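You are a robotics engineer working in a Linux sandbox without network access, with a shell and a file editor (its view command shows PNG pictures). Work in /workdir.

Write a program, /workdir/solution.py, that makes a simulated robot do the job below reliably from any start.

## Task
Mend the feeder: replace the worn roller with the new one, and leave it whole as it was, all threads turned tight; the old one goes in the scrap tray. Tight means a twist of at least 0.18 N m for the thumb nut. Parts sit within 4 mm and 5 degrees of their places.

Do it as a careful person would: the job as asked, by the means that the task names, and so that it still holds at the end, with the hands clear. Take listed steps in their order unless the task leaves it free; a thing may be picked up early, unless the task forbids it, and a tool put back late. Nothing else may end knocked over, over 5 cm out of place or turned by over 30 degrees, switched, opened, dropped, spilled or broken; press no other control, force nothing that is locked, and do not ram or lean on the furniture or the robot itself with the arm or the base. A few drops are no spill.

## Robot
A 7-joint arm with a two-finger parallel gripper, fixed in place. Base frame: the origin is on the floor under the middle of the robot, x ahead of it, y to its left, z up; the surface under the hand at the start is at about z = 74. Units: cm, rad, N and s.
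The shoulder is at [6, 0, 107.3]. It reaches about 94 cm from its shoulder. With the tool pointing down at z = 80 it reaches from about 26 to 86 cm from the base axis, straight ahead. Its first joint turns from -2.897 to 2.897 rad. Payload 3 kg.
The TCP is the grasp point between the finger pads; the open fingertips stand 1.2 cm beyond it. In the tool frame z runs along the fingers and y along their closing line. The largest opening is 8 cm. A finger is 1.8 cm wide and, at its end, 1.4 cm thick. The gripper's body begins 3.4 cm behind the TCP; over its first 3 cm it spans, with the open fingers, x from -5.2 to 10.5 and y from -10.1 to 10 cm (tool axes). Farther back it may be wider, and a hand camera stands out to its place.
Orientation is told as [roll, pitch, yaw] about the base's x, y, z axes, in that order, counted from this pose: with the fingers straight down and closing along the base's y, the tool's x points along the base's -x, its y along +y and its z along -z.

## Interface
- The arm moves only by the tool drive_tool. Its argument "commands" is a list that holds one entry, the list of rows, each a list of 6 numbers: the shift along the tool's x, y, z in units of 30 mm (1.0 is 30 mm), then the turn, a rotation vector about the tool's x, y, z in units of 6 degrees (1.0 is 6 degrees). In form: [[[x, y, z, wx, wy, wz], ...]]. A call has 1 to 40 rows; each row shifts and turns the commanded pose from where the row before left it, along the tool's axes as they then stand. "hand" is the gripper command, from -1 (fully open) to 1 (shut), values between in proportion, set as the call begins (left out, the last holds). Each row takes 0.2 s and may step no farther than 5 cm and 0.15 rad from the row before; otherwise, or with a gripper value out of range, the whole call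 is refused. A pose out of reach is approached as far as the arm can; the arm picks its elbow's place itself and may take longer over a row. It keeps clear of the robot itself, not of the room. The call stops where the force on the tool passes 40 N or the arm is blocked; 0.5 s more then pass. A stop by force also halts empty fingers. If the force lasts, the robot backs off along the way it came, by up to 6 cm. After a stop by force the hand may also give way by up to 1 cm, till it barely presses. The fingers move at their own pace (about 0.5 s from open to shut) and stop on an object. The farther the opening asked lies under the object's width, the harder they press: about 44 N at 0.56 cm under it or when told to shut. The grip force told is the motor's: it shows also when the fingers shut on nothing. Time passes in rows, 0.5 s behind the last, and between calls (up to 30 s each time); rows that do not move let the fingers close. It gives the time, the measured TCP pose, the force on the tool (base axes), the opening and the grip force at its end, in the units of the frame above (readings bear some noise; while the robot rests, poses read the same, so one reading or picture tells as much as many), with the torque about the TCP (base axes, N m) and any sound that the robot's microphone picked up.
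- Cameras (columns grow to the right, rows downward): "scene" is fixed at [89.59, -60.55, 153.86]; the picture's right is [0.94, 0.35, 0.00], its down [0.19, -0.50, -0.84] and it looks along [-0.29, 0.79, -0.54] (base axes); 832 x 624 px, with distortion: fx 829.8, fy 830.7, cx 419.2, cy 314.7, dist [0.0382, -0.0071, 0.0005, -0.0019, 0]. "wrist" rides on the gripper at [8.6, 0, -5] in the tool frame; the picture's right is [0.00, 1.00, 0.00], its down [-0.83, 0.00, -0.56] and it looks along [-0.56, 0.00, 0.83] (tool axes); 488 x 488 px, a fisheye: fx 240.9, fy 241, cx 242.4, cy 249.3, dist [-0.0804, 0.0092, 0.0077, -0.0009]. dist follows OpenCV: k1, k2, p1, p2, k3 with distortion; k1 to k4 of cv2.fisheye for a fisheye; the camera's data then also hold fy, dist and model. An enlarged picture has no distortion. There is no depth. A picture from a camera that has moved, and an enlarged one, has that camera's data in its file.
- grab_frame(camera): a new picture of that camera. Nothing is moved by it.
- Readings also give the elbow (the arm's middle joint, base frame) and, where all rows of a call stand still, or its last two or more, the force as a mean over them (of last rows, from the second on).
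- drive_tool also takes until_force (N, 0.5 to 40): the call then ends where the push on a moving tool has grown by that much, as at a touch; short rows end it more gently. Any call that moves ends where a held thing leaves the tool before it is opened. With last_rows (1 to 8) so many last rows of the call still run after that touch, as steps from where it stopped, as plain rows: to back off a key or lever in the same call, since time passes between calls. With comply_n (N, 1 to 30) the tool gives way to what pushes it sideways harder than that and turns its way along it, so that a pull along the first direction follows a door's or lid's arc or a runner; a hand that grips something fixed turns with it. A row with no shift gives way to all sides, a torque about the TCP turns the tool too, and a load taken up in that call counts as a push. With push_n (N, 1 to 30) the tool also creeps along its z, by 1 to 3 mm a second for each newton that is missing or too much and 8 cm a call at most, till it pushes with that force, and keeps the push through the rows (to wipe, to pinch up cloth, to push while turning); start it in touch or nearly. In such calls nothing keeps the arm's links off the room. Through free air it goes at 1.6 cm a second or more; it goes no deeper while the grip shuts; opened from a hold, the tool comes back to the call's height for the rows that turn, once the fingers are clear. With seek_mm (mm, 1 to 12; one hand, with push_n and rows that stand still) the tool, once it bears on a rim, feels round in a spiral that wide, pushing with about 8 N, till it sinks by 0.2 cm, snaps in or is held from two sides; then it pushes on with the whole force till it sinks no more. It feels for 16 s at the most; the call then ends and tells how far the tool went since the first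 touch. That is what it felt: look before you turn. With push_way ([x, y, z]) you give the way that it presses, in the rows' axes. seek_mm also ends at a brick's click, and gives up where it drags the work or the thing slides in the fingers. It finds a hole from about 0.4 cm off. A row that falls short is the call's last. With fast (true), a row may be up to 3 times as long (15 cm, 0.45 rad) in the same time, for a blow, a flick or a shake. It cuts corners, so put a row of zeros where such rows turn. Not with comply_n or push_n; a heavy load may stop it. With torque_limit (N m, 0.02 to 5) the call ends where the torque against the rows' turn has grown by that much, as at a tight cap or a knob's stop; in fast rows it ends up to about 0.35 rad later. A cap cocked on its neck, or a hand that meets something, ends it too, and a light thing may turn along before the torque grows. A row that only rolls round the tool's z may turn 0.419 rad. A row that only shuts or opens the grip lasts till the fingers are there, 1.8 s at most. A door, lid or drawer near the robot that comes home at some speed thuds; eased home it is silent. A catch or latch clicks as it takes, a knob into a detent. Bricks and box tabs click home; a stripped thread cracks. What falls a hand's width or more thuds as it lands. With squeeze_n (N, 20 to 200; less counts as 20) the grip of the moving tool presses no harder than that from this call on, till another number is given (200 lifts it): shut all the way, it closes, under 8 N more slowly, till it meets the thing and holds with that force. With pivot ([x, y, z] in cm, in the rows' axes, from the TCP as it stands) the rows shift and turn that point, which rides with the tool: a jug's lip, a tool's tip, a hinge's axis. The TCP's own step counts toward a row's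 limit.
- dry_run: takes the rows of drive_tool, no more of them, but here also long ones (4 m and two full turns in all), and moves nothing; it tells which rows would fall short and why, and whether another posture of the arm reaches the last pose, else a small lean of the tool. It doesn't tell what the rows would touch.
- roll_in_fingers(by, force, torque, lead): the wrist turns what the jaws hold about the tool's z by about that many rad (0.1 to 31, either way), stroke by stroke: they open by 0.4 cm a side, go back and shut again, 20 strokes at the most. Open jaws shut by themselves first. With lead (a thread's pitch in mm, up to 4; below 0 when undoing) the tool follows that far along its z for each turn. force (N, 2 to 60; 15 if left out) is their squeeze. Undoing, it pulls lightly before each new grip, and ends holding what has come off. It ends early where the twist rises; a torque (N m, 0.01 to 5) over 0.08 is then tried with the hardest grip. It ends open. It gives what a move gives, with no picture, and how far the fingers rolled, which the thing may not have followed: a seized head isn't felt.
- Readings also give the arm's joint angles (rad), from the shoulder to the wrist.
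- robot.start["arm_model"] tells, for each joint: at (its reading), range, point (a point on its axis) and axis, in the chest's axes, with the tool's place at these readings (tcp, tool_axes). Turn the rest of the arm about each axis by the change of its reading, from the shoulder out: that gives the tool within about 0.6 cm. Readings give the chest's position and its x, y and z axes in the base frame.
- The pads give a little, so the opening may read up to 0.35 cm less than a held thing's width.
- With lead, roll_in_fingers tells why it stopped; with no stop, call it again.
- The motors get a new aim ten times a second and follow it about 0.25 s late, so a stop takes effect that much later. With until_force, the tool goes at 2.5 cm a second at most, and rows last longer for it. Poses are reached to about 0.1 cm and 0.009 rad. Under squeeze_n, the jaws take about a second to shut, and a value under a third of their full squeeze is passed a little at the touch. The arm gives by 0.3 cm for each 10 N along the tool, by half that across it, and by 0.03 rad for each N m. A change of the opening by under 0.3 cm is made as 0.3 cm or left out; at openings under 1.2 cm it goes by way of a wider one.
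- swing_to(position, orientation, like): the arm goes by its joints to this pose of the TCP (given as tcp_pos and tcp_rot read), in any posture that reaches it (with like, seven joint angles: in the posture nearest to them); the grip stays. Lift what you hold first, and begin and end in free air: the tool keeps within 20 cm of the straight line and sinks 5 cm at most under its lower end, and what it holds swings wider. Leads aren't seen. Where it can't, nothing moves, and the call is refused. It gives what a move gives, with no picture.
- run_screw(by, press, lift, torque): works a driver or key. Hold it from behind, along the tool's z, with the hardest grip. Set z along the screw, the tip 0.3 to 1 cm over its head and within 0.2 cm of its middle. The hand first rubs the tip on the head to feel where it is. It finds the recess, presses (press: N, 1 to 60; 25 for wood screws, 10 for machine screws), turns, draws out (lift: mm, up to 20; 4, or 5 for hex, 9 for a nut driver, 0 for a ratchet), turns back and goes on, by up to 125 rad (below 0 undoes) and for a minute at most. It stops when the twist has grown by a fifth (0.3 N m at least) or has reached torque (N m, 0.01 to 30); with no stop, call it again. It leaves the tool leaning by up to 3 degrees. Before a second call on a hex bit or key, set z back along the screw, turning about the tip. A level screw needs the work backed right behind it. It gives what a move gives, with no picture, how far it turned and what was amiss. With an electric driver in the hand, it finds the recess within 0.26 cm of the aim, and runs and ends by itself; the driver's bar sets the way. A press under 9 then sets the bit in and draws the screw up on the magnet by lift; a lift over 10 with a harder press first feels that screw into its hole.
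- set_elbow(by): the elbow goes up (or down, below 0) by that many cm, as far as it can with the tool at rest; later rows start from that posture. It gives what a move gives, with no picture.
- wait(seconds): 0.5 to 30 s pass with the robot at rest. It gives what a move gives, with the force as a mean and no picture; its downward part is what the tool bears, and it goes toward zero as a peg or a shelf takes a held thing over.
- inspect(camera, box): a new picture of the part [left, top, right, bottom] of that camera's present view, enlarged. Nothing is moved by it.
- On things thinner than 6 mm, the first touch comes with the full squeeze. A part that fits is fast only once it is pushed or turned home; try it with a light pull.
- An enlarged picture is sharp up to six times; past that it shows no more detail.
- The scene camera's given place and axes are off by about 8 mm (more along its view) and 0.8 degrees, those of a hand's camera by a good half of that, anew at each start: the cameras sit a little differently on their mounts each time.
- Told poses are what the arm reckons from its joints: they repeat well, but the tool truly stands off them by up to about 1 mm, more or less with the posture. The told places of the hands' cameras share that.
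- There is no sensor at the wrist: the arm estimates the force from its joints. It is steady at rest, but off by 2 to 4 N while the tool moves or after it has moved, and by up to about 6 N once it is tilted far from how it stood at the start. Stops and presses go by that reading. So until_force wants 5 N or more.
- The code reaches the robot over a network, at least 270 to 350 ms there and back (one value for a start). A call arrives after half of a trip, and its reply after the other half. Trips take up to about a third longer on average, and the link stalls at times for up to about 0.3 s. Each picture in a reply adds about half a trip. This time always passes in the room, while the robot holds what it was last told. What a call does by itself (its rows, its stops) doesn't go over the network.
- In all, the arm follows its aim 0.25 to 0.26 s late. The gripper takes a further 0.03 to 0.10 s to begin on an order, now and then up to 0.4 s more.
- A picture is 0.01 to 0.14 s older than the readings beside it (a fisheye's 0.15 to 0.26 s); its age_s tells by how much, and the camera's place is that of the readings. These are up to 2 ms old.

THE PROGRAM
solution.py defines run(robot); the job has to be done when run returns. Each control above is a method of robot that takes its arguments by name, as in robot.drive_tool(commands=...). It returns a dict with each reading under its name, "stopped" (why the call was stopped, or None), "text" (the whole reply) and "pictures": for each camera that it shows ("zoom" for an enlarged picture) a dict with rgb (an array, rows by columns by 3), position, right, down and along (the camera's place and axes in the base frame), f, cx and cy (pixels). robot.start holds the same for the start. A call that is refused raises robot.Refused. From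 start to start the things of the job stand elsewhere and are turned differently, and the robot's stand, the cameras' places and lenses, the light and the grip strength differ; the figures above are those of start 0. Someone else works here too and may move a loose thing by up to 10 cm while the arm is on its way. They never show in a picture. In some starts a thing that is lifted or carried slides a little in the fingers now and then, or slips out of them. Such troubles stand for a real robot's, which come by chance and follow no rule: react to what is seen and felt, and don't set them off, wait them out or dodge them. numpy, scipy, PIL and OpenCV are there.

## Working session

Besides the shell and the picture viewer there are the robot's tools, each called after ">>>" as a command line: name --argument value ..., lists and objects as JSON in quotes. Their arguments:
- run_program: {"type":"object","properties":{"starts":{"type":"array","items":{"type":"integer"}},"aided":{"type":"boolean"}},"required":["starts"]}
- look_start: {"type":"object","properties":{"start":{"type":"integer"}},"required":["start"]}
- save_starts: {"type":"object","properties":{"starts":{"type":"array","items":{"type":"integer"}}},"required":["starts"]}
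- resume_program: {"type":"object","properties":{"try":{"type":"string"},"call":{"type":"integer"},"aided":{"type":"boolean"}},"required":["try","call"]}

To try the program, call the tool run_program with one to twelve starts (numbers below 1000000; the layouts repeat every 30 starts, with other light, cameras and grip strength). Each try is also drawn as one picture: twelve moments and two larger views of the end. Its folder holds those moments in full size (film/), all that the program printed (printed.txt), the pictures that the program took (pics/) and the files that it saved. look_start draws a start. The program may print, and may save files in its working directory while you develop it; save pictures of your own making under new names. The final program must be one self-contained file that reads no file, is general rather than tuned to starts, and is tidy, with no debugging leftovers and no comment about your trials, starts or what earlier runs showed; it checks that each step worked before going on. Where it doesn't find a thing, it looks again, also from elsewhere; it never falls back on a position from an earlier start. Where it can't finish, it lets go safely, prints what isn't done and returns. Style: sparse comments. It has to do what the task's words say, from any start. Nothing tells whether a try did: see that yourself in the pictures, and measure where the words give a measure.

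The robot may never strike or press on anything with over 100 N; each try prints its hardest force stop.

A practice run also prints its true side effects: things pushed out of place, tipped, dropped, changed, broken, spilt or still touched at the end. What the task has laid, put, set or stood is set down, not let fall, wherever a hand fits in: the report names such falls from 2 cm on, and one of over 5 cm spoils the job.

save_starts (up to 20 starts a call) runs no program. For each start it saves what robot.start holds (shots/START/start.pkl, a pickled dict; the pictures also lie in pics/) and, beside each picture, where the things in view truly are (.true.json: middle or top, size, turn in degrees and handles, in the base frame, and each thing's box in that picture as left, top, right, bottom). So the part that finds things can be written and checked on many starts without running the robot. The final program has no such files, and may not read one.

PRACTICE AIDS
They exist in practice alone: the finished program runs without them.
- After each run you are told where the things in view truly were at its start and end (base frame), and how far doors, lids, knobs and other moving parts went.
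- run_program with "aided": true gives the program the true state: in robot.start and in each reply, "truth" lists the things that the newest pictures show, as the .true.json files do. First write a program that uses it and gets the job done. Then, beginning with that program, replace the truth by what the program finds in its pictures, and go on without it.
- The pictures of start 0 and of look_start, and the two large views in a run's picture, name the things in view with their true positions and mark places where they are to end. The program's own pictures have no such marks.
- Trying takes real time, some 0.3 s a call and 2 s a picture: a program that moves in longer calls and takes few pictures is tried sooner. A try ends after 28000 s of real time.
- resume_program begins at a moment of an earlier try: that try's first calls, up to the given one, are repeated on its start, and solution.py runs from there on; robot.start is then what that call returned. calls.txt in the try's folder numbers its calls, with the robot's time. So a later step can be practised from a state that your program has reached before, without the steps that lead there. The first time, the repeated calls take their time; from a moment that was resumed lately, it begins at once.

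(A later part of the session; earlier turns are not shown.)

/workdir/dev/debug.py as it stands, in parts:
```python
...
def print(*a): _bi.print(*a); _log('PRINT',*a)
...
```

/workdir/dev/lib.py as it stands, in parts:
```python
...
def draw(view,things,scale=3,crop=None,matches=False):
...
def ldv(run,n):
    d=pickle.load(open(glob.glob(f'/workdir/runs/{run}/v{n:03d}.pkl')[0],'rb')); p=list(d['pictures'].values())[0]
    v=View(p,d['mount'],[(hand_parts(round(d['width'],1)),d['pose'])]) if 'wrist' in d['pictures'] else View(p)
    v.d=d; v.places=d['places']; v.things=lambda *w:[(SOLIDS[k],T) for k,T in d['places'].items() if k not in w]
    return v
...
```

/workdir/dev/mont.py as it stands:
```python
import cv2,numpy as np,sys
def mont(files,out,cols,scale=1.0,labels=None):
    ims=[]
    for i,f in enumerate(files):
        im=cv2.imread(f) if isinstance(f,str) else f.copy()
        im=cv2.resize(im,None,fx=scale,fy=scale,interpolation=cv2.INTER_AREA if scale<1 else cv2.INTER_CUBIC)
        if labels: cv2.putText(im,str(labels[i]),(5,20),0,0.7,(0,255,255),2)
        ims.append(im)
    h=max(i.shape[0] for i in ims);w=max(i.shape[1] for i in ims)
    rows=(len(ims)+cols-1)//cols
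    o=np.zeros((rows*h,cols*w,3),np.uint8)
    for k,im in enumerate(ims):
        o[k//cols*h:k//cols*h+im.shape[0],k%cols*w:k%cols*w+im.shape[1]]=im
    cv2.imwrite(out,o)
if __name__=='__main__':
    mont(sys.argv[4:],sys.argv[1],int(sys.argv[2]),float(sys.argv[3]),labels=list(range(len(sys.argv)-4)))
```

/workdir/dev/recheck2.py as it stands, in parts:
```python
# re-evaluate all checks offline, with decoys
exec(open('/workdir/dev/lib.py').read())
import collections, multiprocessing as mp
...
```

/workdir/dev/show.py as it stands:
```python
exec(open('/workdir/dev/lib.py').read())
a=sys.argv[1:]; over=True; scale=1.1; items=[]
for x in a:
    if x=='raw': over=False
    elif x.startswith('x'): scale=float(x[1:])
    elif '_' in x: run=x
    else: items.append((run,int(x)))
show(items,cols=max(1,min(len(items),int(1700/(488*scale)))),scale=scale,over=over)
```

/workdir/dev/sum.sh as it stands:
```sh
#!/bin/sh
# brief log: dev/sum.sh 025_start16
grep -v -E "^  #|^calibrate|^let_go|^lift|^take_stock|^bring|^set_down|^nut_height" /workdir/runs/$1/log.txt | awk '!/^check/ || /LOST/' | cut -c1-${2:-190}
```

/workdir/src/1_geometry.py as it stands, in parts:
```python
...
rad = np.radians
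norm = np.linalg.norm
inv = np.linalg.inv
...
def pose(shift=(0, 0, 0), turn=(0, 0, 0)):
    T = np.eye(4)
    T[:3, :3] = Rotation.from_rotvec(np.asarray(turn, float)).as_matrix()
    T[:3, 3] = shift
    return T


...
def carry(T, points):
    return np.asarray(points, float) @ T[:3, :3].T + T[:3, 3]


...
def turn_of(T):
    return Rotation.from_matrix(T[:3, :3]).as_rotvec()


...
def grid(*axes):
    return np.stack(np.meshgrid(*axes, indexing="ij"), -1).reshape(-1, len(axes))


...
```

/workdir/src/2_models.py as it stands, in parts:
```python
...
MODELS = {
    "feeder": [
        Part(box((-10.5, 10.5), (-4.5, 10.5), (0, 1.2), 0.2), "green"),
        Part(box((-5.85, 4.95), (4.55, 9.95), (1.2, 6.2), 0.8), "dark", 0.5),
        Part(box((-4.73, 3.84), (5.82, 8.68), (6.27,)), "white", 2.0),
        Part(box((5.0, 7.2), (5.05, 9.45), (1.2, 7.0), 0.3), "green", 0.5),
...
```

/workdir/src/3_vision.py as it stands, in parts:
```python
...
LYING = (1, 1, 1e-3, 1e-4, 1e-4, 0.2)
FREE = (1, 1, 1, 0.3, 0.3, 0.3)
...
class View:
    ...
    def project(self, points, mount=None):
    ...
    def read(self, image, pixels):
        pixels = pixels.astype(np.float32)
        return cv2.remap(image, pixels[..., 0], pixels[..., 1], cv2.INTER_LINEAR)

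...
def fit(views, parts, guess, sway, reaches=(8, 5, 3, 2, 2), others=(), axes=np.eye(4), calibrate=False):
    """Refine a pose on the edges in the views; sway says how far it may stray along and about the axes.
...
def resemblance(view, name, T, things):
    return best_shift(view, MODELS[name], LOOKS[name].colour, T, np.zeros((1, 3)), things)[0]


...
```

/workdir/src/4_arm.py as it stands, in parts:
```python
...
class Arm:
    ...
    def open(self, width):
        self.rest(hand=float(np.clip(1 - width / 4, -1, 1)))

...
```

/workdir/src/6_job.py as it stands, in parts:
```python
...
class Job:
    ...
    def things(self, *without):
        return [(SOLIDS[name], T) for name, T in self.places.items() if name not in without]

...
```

```bash
cd /workdir && f(){ dev/sum.sh $1 ${3:-175} | grep -v -E "^feel|^park|^lose|^pick|^take_off|^scrap|^refit|^unscrew" | sed -n "$2"; }; echo == 4; f 027_start4 '/INJECT drop bar/,+18p' 150; f 027_start4 '/cannot get at/,+4p' 150| head -4;  echo == 5; f 027_start5 '/INJECT drop bar/,+22p' 150; for s in 22 2 4 5; do grep -A12 "INJECT drop [bw]" runs/027_start$s/log.txt | grep -E "INJECT|pic" | tr '\n' ' '; echo; done
```

```text
== 4
INJECT drop bar
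PRINT Trying to take the pressure bar off: the bar slipped out of the fingers.
check new roller shown 1.00 share 0.15 res 0.49 [ -7.43 -13.58   2.01] x[-0.67 -0.75 -0.  ] z[-0.06  0.05  1.  ] rival [0.92][0.88] LOST TRUE [ -9.34 
suspects bar [[  2.8  -5.7   1.9] [ -3.5  -9.2   2.6] [  6.3 -11.3   1.9]] 1.1s TRUE [ 2.48 -7.4   1.6 ] yaw -14 tilt 90 z [74.0, 77.2]
locate bar 4 views None 0 best 0.32 of 21 18.1s TRUE [ 2.48 -7.4   1.6 ] yaw -14 tilt 90 z [74.0, 77.2]
locate bar 4 views None 0 best 0.31 of 39 14.8s TRUE [ 2.48 -7.4   1.6 ] yaw -14 tilt 90 z [74.0, 77.2]
locate bar 4 views [ 5.22 -8.95  1.65] x[ 0.97 -0.24  0.01] z[-0.24 -0.96 -0.13] 0 best 0.4 of 43 26.6s TRUE [ 2.48 -7.4   1.6 ] yaw -14 tilt 90 z [74
search bar True [ 5.22 -8.95  1.65] x[ 0.97 -0.24  0.01] z[-0.24 -0.96 -0.13] TRUE [ 2.48 -7.4   1.6 ] yaw -14 tilt 90 z [74.0, 77.2]
suspects new roller [[ -9.1 -12.    2.6]] 0.1s TRUE [ -9.34 -12.13   2.  ] yaw -131 tilt 67 z [73.4, 78.6]
locate new roller 4 views [ -8.94 -11.89   1.95] x[-0.66 -0.75 -0.  ] z[-0.16  0.14  0.98] 0 best 0.85 of 10 5.9s TRUE [ -9.34 -12.13   2.  ] yaw -131
search new roller True [ -8.94 -11.89   1.95] x[-0.66 -0.75 -0.  ] z[-0.16  0.14  0.98] TRUE [ -9.34 -12.13   2.  ] yaw -131 tilt 67 z [73.4, 78.6]
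check bar shown 1.00 share 0.60 res 0.67 [ 5.22 -8.95  1.65] x[ 0.97 -0.24  0.01] z[-0.24 -0.96 -0.13] rival [0.62][0.7] LOST TRUE [ 2.48 -7.4   1.6 ]
suspects bar [[  2.8  -5.7   1.9] [ -3.5  -9.2   1.9] [  6.3 -11.3   1.9]] 1.4s TRUE [ 2.48 -7.4   1.6 ] yaw -14 tilt 90 z [74.0, 77.2]
locate bar 4 views None 0 best 0.3 of 21 12.5s TRUE [ 2.48 -7.4   1.6 ] yaw -14 tilt 90 z [74.0, 77.2]
locate bar 4 views None 0 best 0.14 of 22 17.5s TRUE [ 2.48 -7.4   1.6 ] yaw -14 tilt 90 z [74.0, 77.2]
locate bar 4 views [ 5.05 -8.93  1.6 ] x[ 0.97 -0.24  0.  ] z[-0.24 -0.96 -0.13] 0 best 0.45 of 43 13.8s TRUE [ 2.48 -7.4   1.6 ] yaw -14 tilt 90 z [7
search bar True [ 5.05 -8.93  1.6 ] x[ 0.97 -0.24  0.  ] z[-0.24 -0.96 -0.13] TRUE [ 2.48 -7.4   1.6 ] yaw -14 tilt 90 z [74.0, 77.2]
plan worn roller cost 1.4 at [-0.06  0.    0.6 ] z [ 0.1  -0.   -0.99] open 4.7 tool [-0.06 -0.07  5.09] lean 9 w 0.84 0.6s
INJECT drop worn roller
PRINT Trying to put the pressure bar back: the hand cannot get at the bar.
suspects bar [[  2.8  -5.7   1.9] [  6.3 -11.3   1.9] [  7.   -1.5   3.3]] 0.9s TRUE [ 2.48 -7.4   1.6 ] yaw -14 tilt 90 z [74.0, 77.2]
locate bar 4 views None 0 best 0.35 of 21 8.6s TRUE [ 2.48 -7.4   1.6 ] yaw -14 tilt 90 z [74.0, 77.2]
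locate bar 4 views [ 5.45 -8.77  1.86] x[ 0.97 -0.24  0.01] z[-0.22 -0.92 -0.32] 0 best 0.34 of 43 12.1s TRUE [ 2.48 -7.4   1.6 ] yaw -14 tilt 90 z [7
== 5
INJECT drop bar
PRINT Trying to put the pressure bar back: the bar slipped out of the fingers.
suspects bar [[ 2.1 -2.9  2.6] [ 7.  -1.5  2.6] [-3.5 -5.7  1.9]] 2.0s TRUE [-5.54 -7.8   1.6 ] yaw -1 tilt 0 z [74.0, 77.2]
locate bar 4 views [ 0.15 -3.47  1.71] x[ 1.   -0.    0.02] z[-0.    0.98  0.22] 0 best 0.48 of 20 7.7s TRUE [-5.54 -7.8   1.6 ] yaw -1 tilt 0 z [74.0
search bar True [ 0.15 -3.47  1.71] x[ 1.   -0.    0.02] z[-0.    0.98  0.22] TRUE [-5.54 -7.8   1.6 ] yaw -1 tilt 0 z [74.0, 77.2]
plan bar None 0.1s
plan bar None 0.1s
PRINT Trying to put the pressure bar back: the hand cannot get at the bar.
suspects bar [[ 1.4 -2.9  2.6] [-3.5 -5.7  1.9] [ 7.  -1.5  2.6]] 2.2s TRUE [-5.54 -7.8   1.6 ] yaw -1 tilt 0 z [74.0, 77.2]
locate bar 4 views None 0 best 0.46 of 21 12.4s TRUE [-5.54 -7.8   1.6 ] yaw -1 tilt 0 z [74.0, 77.2]
locate bar 4 views None 0 best 0.32 of 43 23.0s TRUE [-5.54 -7.8   1.6 ] yaw -1 tilt 0 z [74.0, 77.2]
locate bar 4 views None 0 best 0.2 of 30 16.8s TRUE [-5.54 -7.8   1.6 ] yaw -1 tilt 0 z [74.0, 77.2]
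suspects bar [[ 7.  -1.5  2.6] [ 1.4 -2.9  2.6] [-4.2 -6.4  1.9]] 3.8s TRUE [-5.54 -7.8   1.6 ] yaw -1 tilt 0 z [74.0, 77.2]
suspects bar [[ 7.  -1.5  2.6] [ 1.4 -2.9  2.6] [-2.1 -2.9  2.6]] 3.8s TRUE [-5.54 -7.8   1.6 ] yaw -1 tilt 0 z [74.0, 77.2]
locate bar 4 views None 0 best 0.33 of 17 12.1s TRUE [-5.54 -7.8   1.6 ] yaw -1 tilt 0 z [74.0, 77.2]
suspects bar [[ 7.  -1.5  2.6] [ 1.4 -2.9  2.6] [-4.2 -7.1  1.9]] 6.7s TRUE [-5.54 -7.8   1.6 ] yaw -1 tilt 0 z [74.0, 77.2]
search bar False  TRUE [-5.54 -7.8   1.6 ] yaw -1 tilt 0 z [74.0, 77.2]
PRINT Trying to put the pressure bar back: the bar was not found.
suspects bar [[ 2.1 -5.   1.9] [-3.5 -7.1  1.9] [ 7.  -1.5  2.6]] 1.0s TRUE [-5.54 -7.8   1.6 ] yaw -1 tilt 0 z [74.0, 77.2]
locate bar 4 views None 0 best 0.45 of 16 12.5s TRUE [-5.54 -7.8   1.6 ] yaw -1 tilt 0 z [74.0, 77.2]
locate bar 4 views [-5.55 -7.6   0.67] x[-1.    0.01 -0.  ] z[-0.   -0.01  1.  ] 0 best 0.81 of 47 21.3s TRUE [-5.54 -7.8   1.6 ] yaw -1 tilt 0 z [74.
search bar True [-5.55 -7.6   0.67] x[ 1.   -0.01  0.  ] z[-0.   -0.01  1.  ] TRUE [-5.54 -7.8   1.6 ] yaw -1 tilt 0 z [74.0, 77.2]
plan bar cost 5.0 at [0.   0.   2.55] z [-0. -0. -1.] open 8.0 tool [-5.55 -7.61  3.22] lean 0 w -0.80 0.2s
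INJECT drop bar   #119 pic wrist INJECT drop worn roller   #166 pic wrist 
INJECT drop bar   #100 pic wrist 
INJECT drop bar   #82 pic wrist INJECT drop worn roller   #171 pic wrist 
INJECT drop worn roller   #117 pic wrist INJECT drop bar   #227 pic wrist 
```

```bash
cd /workdir && for s in 22 2 4 5; do grep -E "INJECT|pic wrist|^suspects|^locate" runs/027_start$s/log.txt | awk '/INJECT/{n=0; printf "\n%s: ",$0} {n++} n>1&&n<24{printf "%s ", ($1 ~ /#/ ? $1 : substr($1,1,3))}'; done; echo; python3 dev/show.py raw x0.85 027_start22 166 170 172 027_start2 100 027_start4 82 86 027_start5 227 231
```

```text
#5 #7 #9 #11 #13 #15 #17 #19 #21 #23 #25 #27 sus #29 #31 #33 #35 loc #39 #41 #44 #47 
INJECT drop nut: #67 #69 #71 #73 sus #75 #77 #79 #81 loc #85 #87 #92 #95 #101 #103 #111 
INJECT drop bar: #119 #121 #123 #125 sus #127 #129 #131 #133 loc #135 #137 #139 sus #141 #143 #145 #147 loc #149 #158 
INJECT drop worn roller: #166 #168 #170 #172 sus #174 #176 #178 #180 loc #182 #184 #186 #188 loc #190 #192 #194 #196 loc #198 sus #5 #7 #9 #11 #13 #15 #17 #19 #21 #23 #25 #27 sus #29 #31 #33 #35 loc #40 #42 #45 #48 
INJECT drop nut: #68 #70 #72 #74 sus #76 #78 #80 #82 loc #84 #92 
INJECT drop bar: #100 #102 #104 #106 sus #108 #110 #112 #114 loc #116 #118 #120 #122 loc #124 #126 #128 #130 loc #132 sus #5 #7 #9 #11 #13 #15 #17 #19 #21 #23 #25 #27 sus #29 #31 #33 #35 loc #38 #40 #43 #46 
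INJECT drop bar: #82 #84 #86 #88 sus #90 #92 #94 #96 loc #98 #100 #102 #104 loc #106 #108 #110 #112 loc #114 #116 
INJECT drop worn roller: #171 #173 #175 #177 sus #179 #181 #183 #185 loc #187 #189 #191 #193 loc #195 #197 #199 #201 loc #203 sus #5 #7 #9 #11 #13 #15 #17 #19 #21 #23 #25 #27 sus #29 #31 #33 #35 loc #39 #41 #44 #47 
INJECT drop nut: #66 #68 #70 #72 sus #74 #76 #78 #80 loc #82 #90 #93 #99 #101 #109 
INJECT drop worn roller: #117 #119 #121 #123 sus #125 #127 #129 #131 loc #139 #143 #149 #151 #153 #156 #163 
INJECT drop new roller: #172 #174 #176 #178 sus #180 #182 #184 #186 loc #189 #195 #198 #203 #206 #208 #211 #218 
INJECT drop bar: #227 #229 #231 #233 sus #235 #237 #239 #241 loc #243 #245 #247 #249 sus #251 #253 #255 #257 loc #259 #261 
```

View /workdir/dev/m.png

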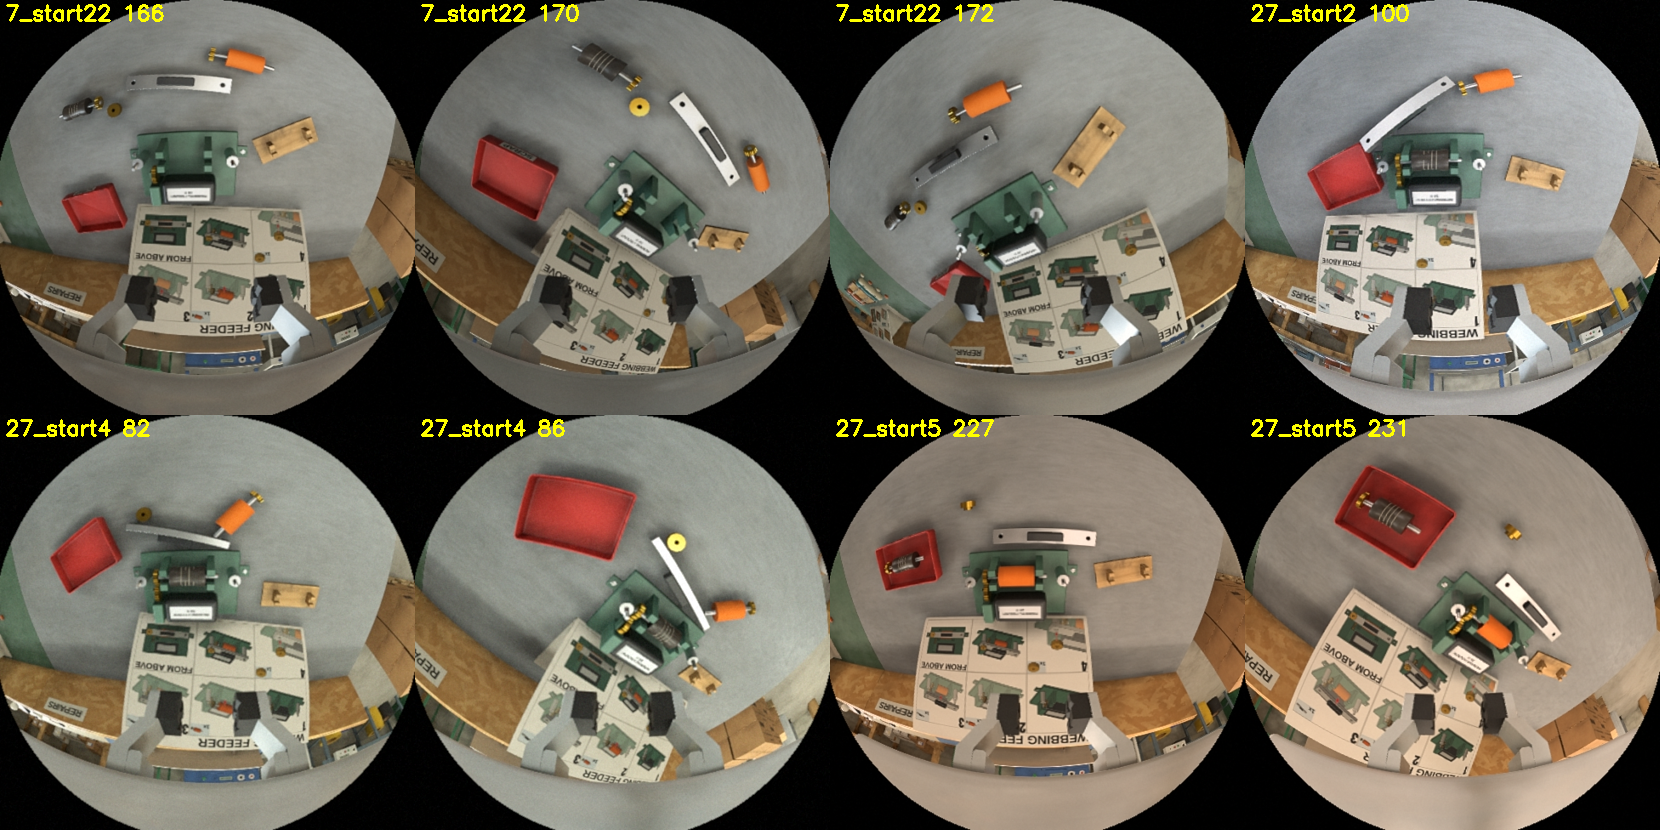

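```bash
cd /workdir && cat > dev/t4.py <<'E'
exec(open('/workdir/dev/lib.py').read())
def change(now,then):
    L=now.lens; k=L['dist']; a=np.linspace(0,1.5,200); a2=a*a
    xy=(grid(np.arange(now.rows),np.arange(now.columns))[:,::-1]-(L['cx'],L['cy']))/(L['f'],L['fy'])
    r=norm(xy,axis=1,keepdims=True)+1e-9
    th=np.interp(r,a*(1+a2*(k[0]+a2*(k[1]+a2*(k[2]+a2*k[3])))),a)
    pts=carry(now.camera,38*np.c_[xy/r*np.sin(th),np.cos(th)])
    old=then.read(then.rgb,then.project(pts).reshape(now.rows,now.columns,2))
    ker=np.ones((3,3))
    d=np.maximum(now.rgb-cv2.dilate(old,ker),cv2.erode(old,ker)-now.rgb).max(2)/(0.3+old.mean(2))
    return d
ims=[]
for run,pairs in (('027_start22',((166,135),(170,137),(172,139))),('027_start2',((100,68),(104,72),(106,74))),('027_start4',((82,17),(86,25),(88,27)))):
    for a,b in pairs:
        d=change(ldv(run,a),ldv(run,b)); ims.append(cv2.applyColorMap((np.clip(d/0.5,0,1)*255).astype(np.uint8),cv2.COLORMAP_INFERNO))
mont(ims,'dev/m.png',3)
E
python3 dev/t4.py
```

```text
(no output)
```

View /workdir/dev/m.png

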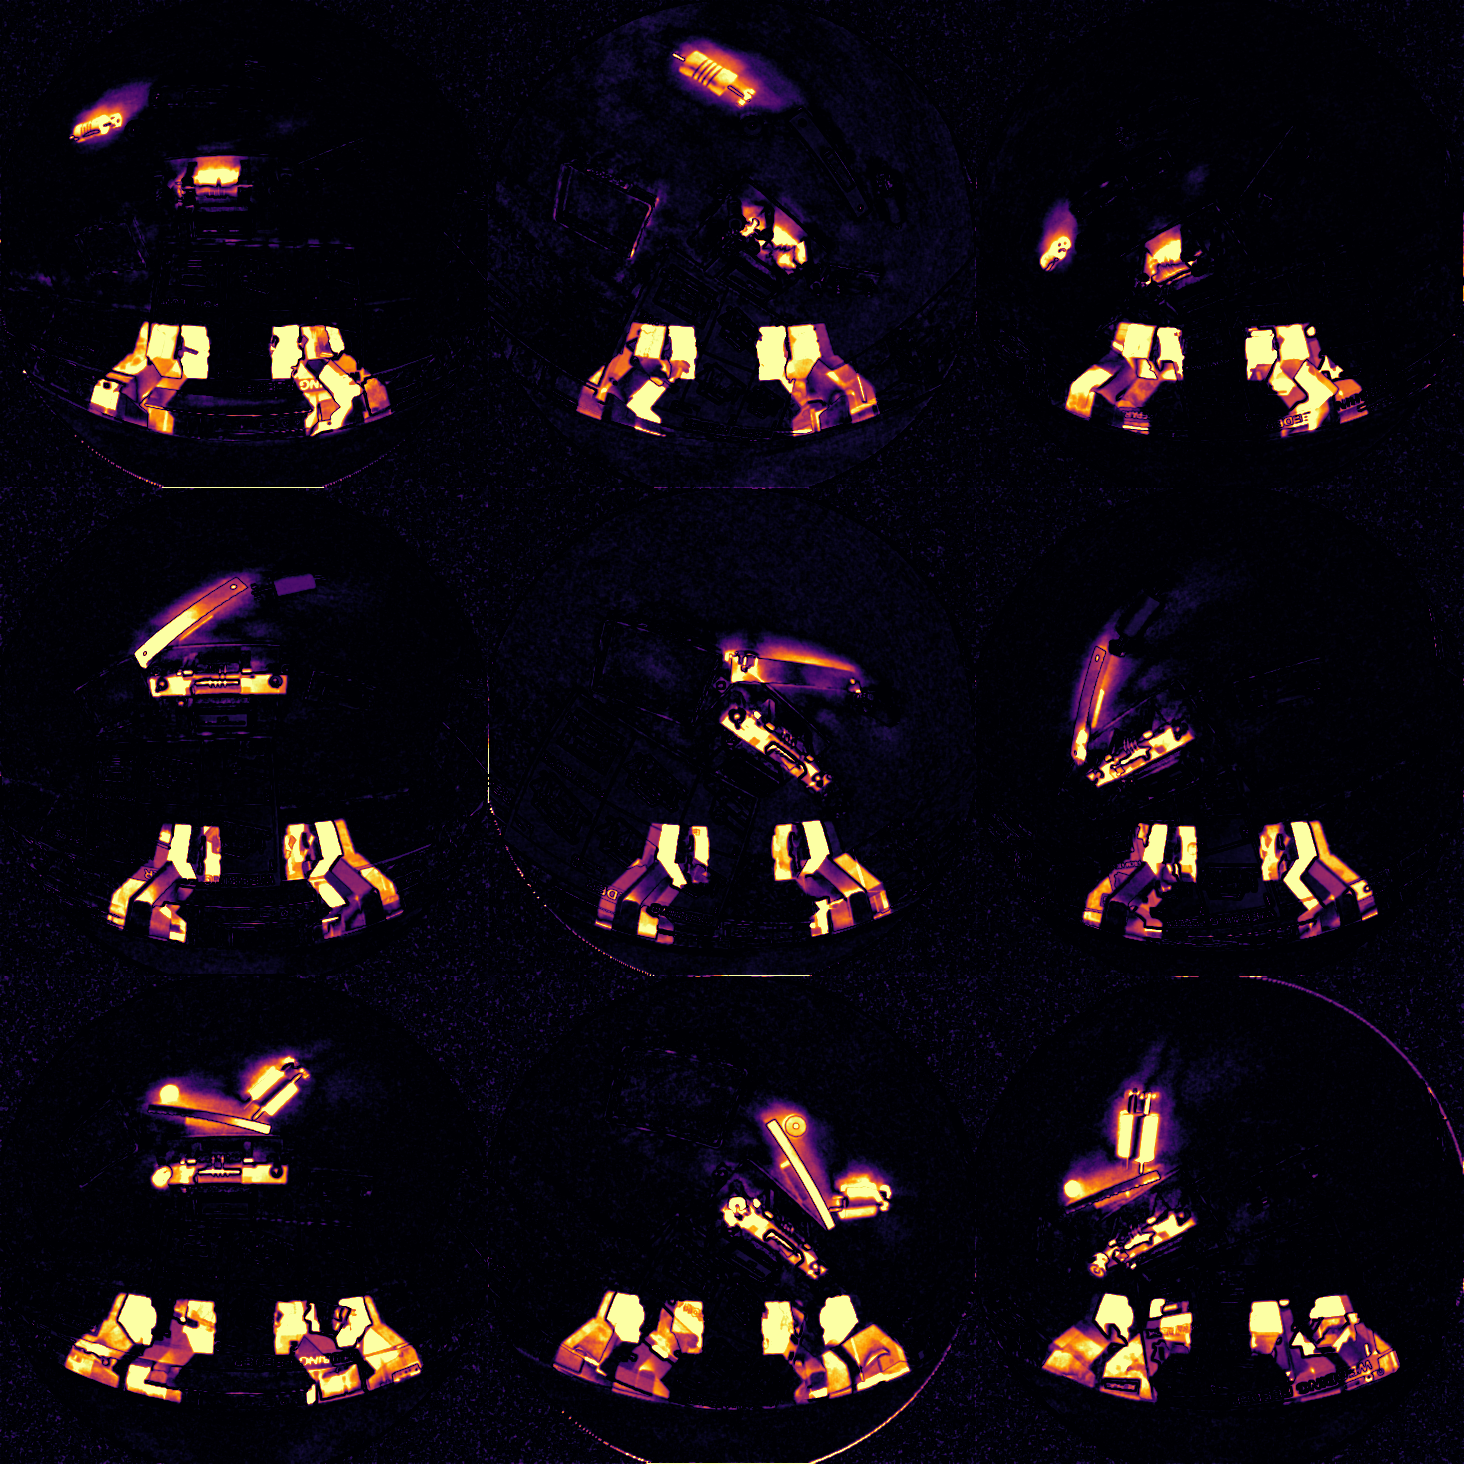

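```bash
cd /workdir && cat > dev/t5.py <<'E'
exec(open('/workdir/dev/lib.py').read())
ims=[]
for run,close,tour,c,yaw,rolls in (('027_start4',(106,108,110,112),(82,86,88),(2.48,-7.4,1.6),-14,(-90,)),('027_start2',(124,126,128,130),(100,104,106),(4.37,-8.94,2.4),34,(146,-146))):
    vs=[ldv(run,n) for n in close]; ts=[ldv(run,n) for n in tour]; F=vs[0].places['feeder']; th=vs[0].things('bar')
    for roll in rolls:
        G=F@pose(c,(0,0,rad(yaw)))@pose(turn=(rad(roll),0,0))@pose((0,0,-0.9))
        t=time.time(); T,sh=fit(vs,MODELS['bar'],G,FREE,(12,8,5,3,2,2),th); t=time.time()-t
        print(run,roll,round(sh,2),(inv(G)@T)[:3,3].round(2),np.degrees(turn_of(inv(G)@T)).round(),[round(resemblance(v,'bar',T,th),2) for v in vs+ts],[round(fit([v],MODELS['bar'],T,LYING,others=th)[1],2) for v in vs+ts],t)
        if sh>0.45: ims+=[draw(v,[(MODELS['bar'],T)],0.85) for v in vs]
mont(ims[:8],'dev/m.png',4)
E
python3 dev/t5.py
```

```text
027_start4 -90 0.76 [ 0.05 -0.   -0.14] [-1. -0.  0.] [np.float64(0.72), np.float64(0.61), np.float64(0.67), np.float64(0.7), np.float64(0.64), np.float64(0.63), np.float64(0.53)] [np.float64(0.76), np.float64(0.86), np.float64(0.57), np.float64(0.78), np.float64(0.59), np.float64(0.81), np.float64(0.54)] 0.19679856300354004
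027_start2 146 0.29 [-0.35  0.27  0.11] [-24.   6.   4.] [0.0, np.float64(0.26), np.float64(0.29), 0.0, np.float64(0.25), np.float64(0.26), np.float64(0.44)] [np.float64(0.25), np.float64(0.38), np.float64(0.36), np.float64(0.44), np.float64(0.41), np.float64(0.4), np.float64(0.45)] 0.1937122344970703
027_start2 -146 0.91 [-0.19  0.13  0.02] [-1.  8. -5.] [np.float64(0.63), 0.0, 0.0, np.float64(0.89), np.float64(0.55), 0.0, np.float64(0.49)] [np.float64(0.99), np.float64(0.85), np.float64(0.74), np.float64(0.82), np.float64(0.82), np.float64(0.76), np.float64(0.98)] 0.18855977058410645
```

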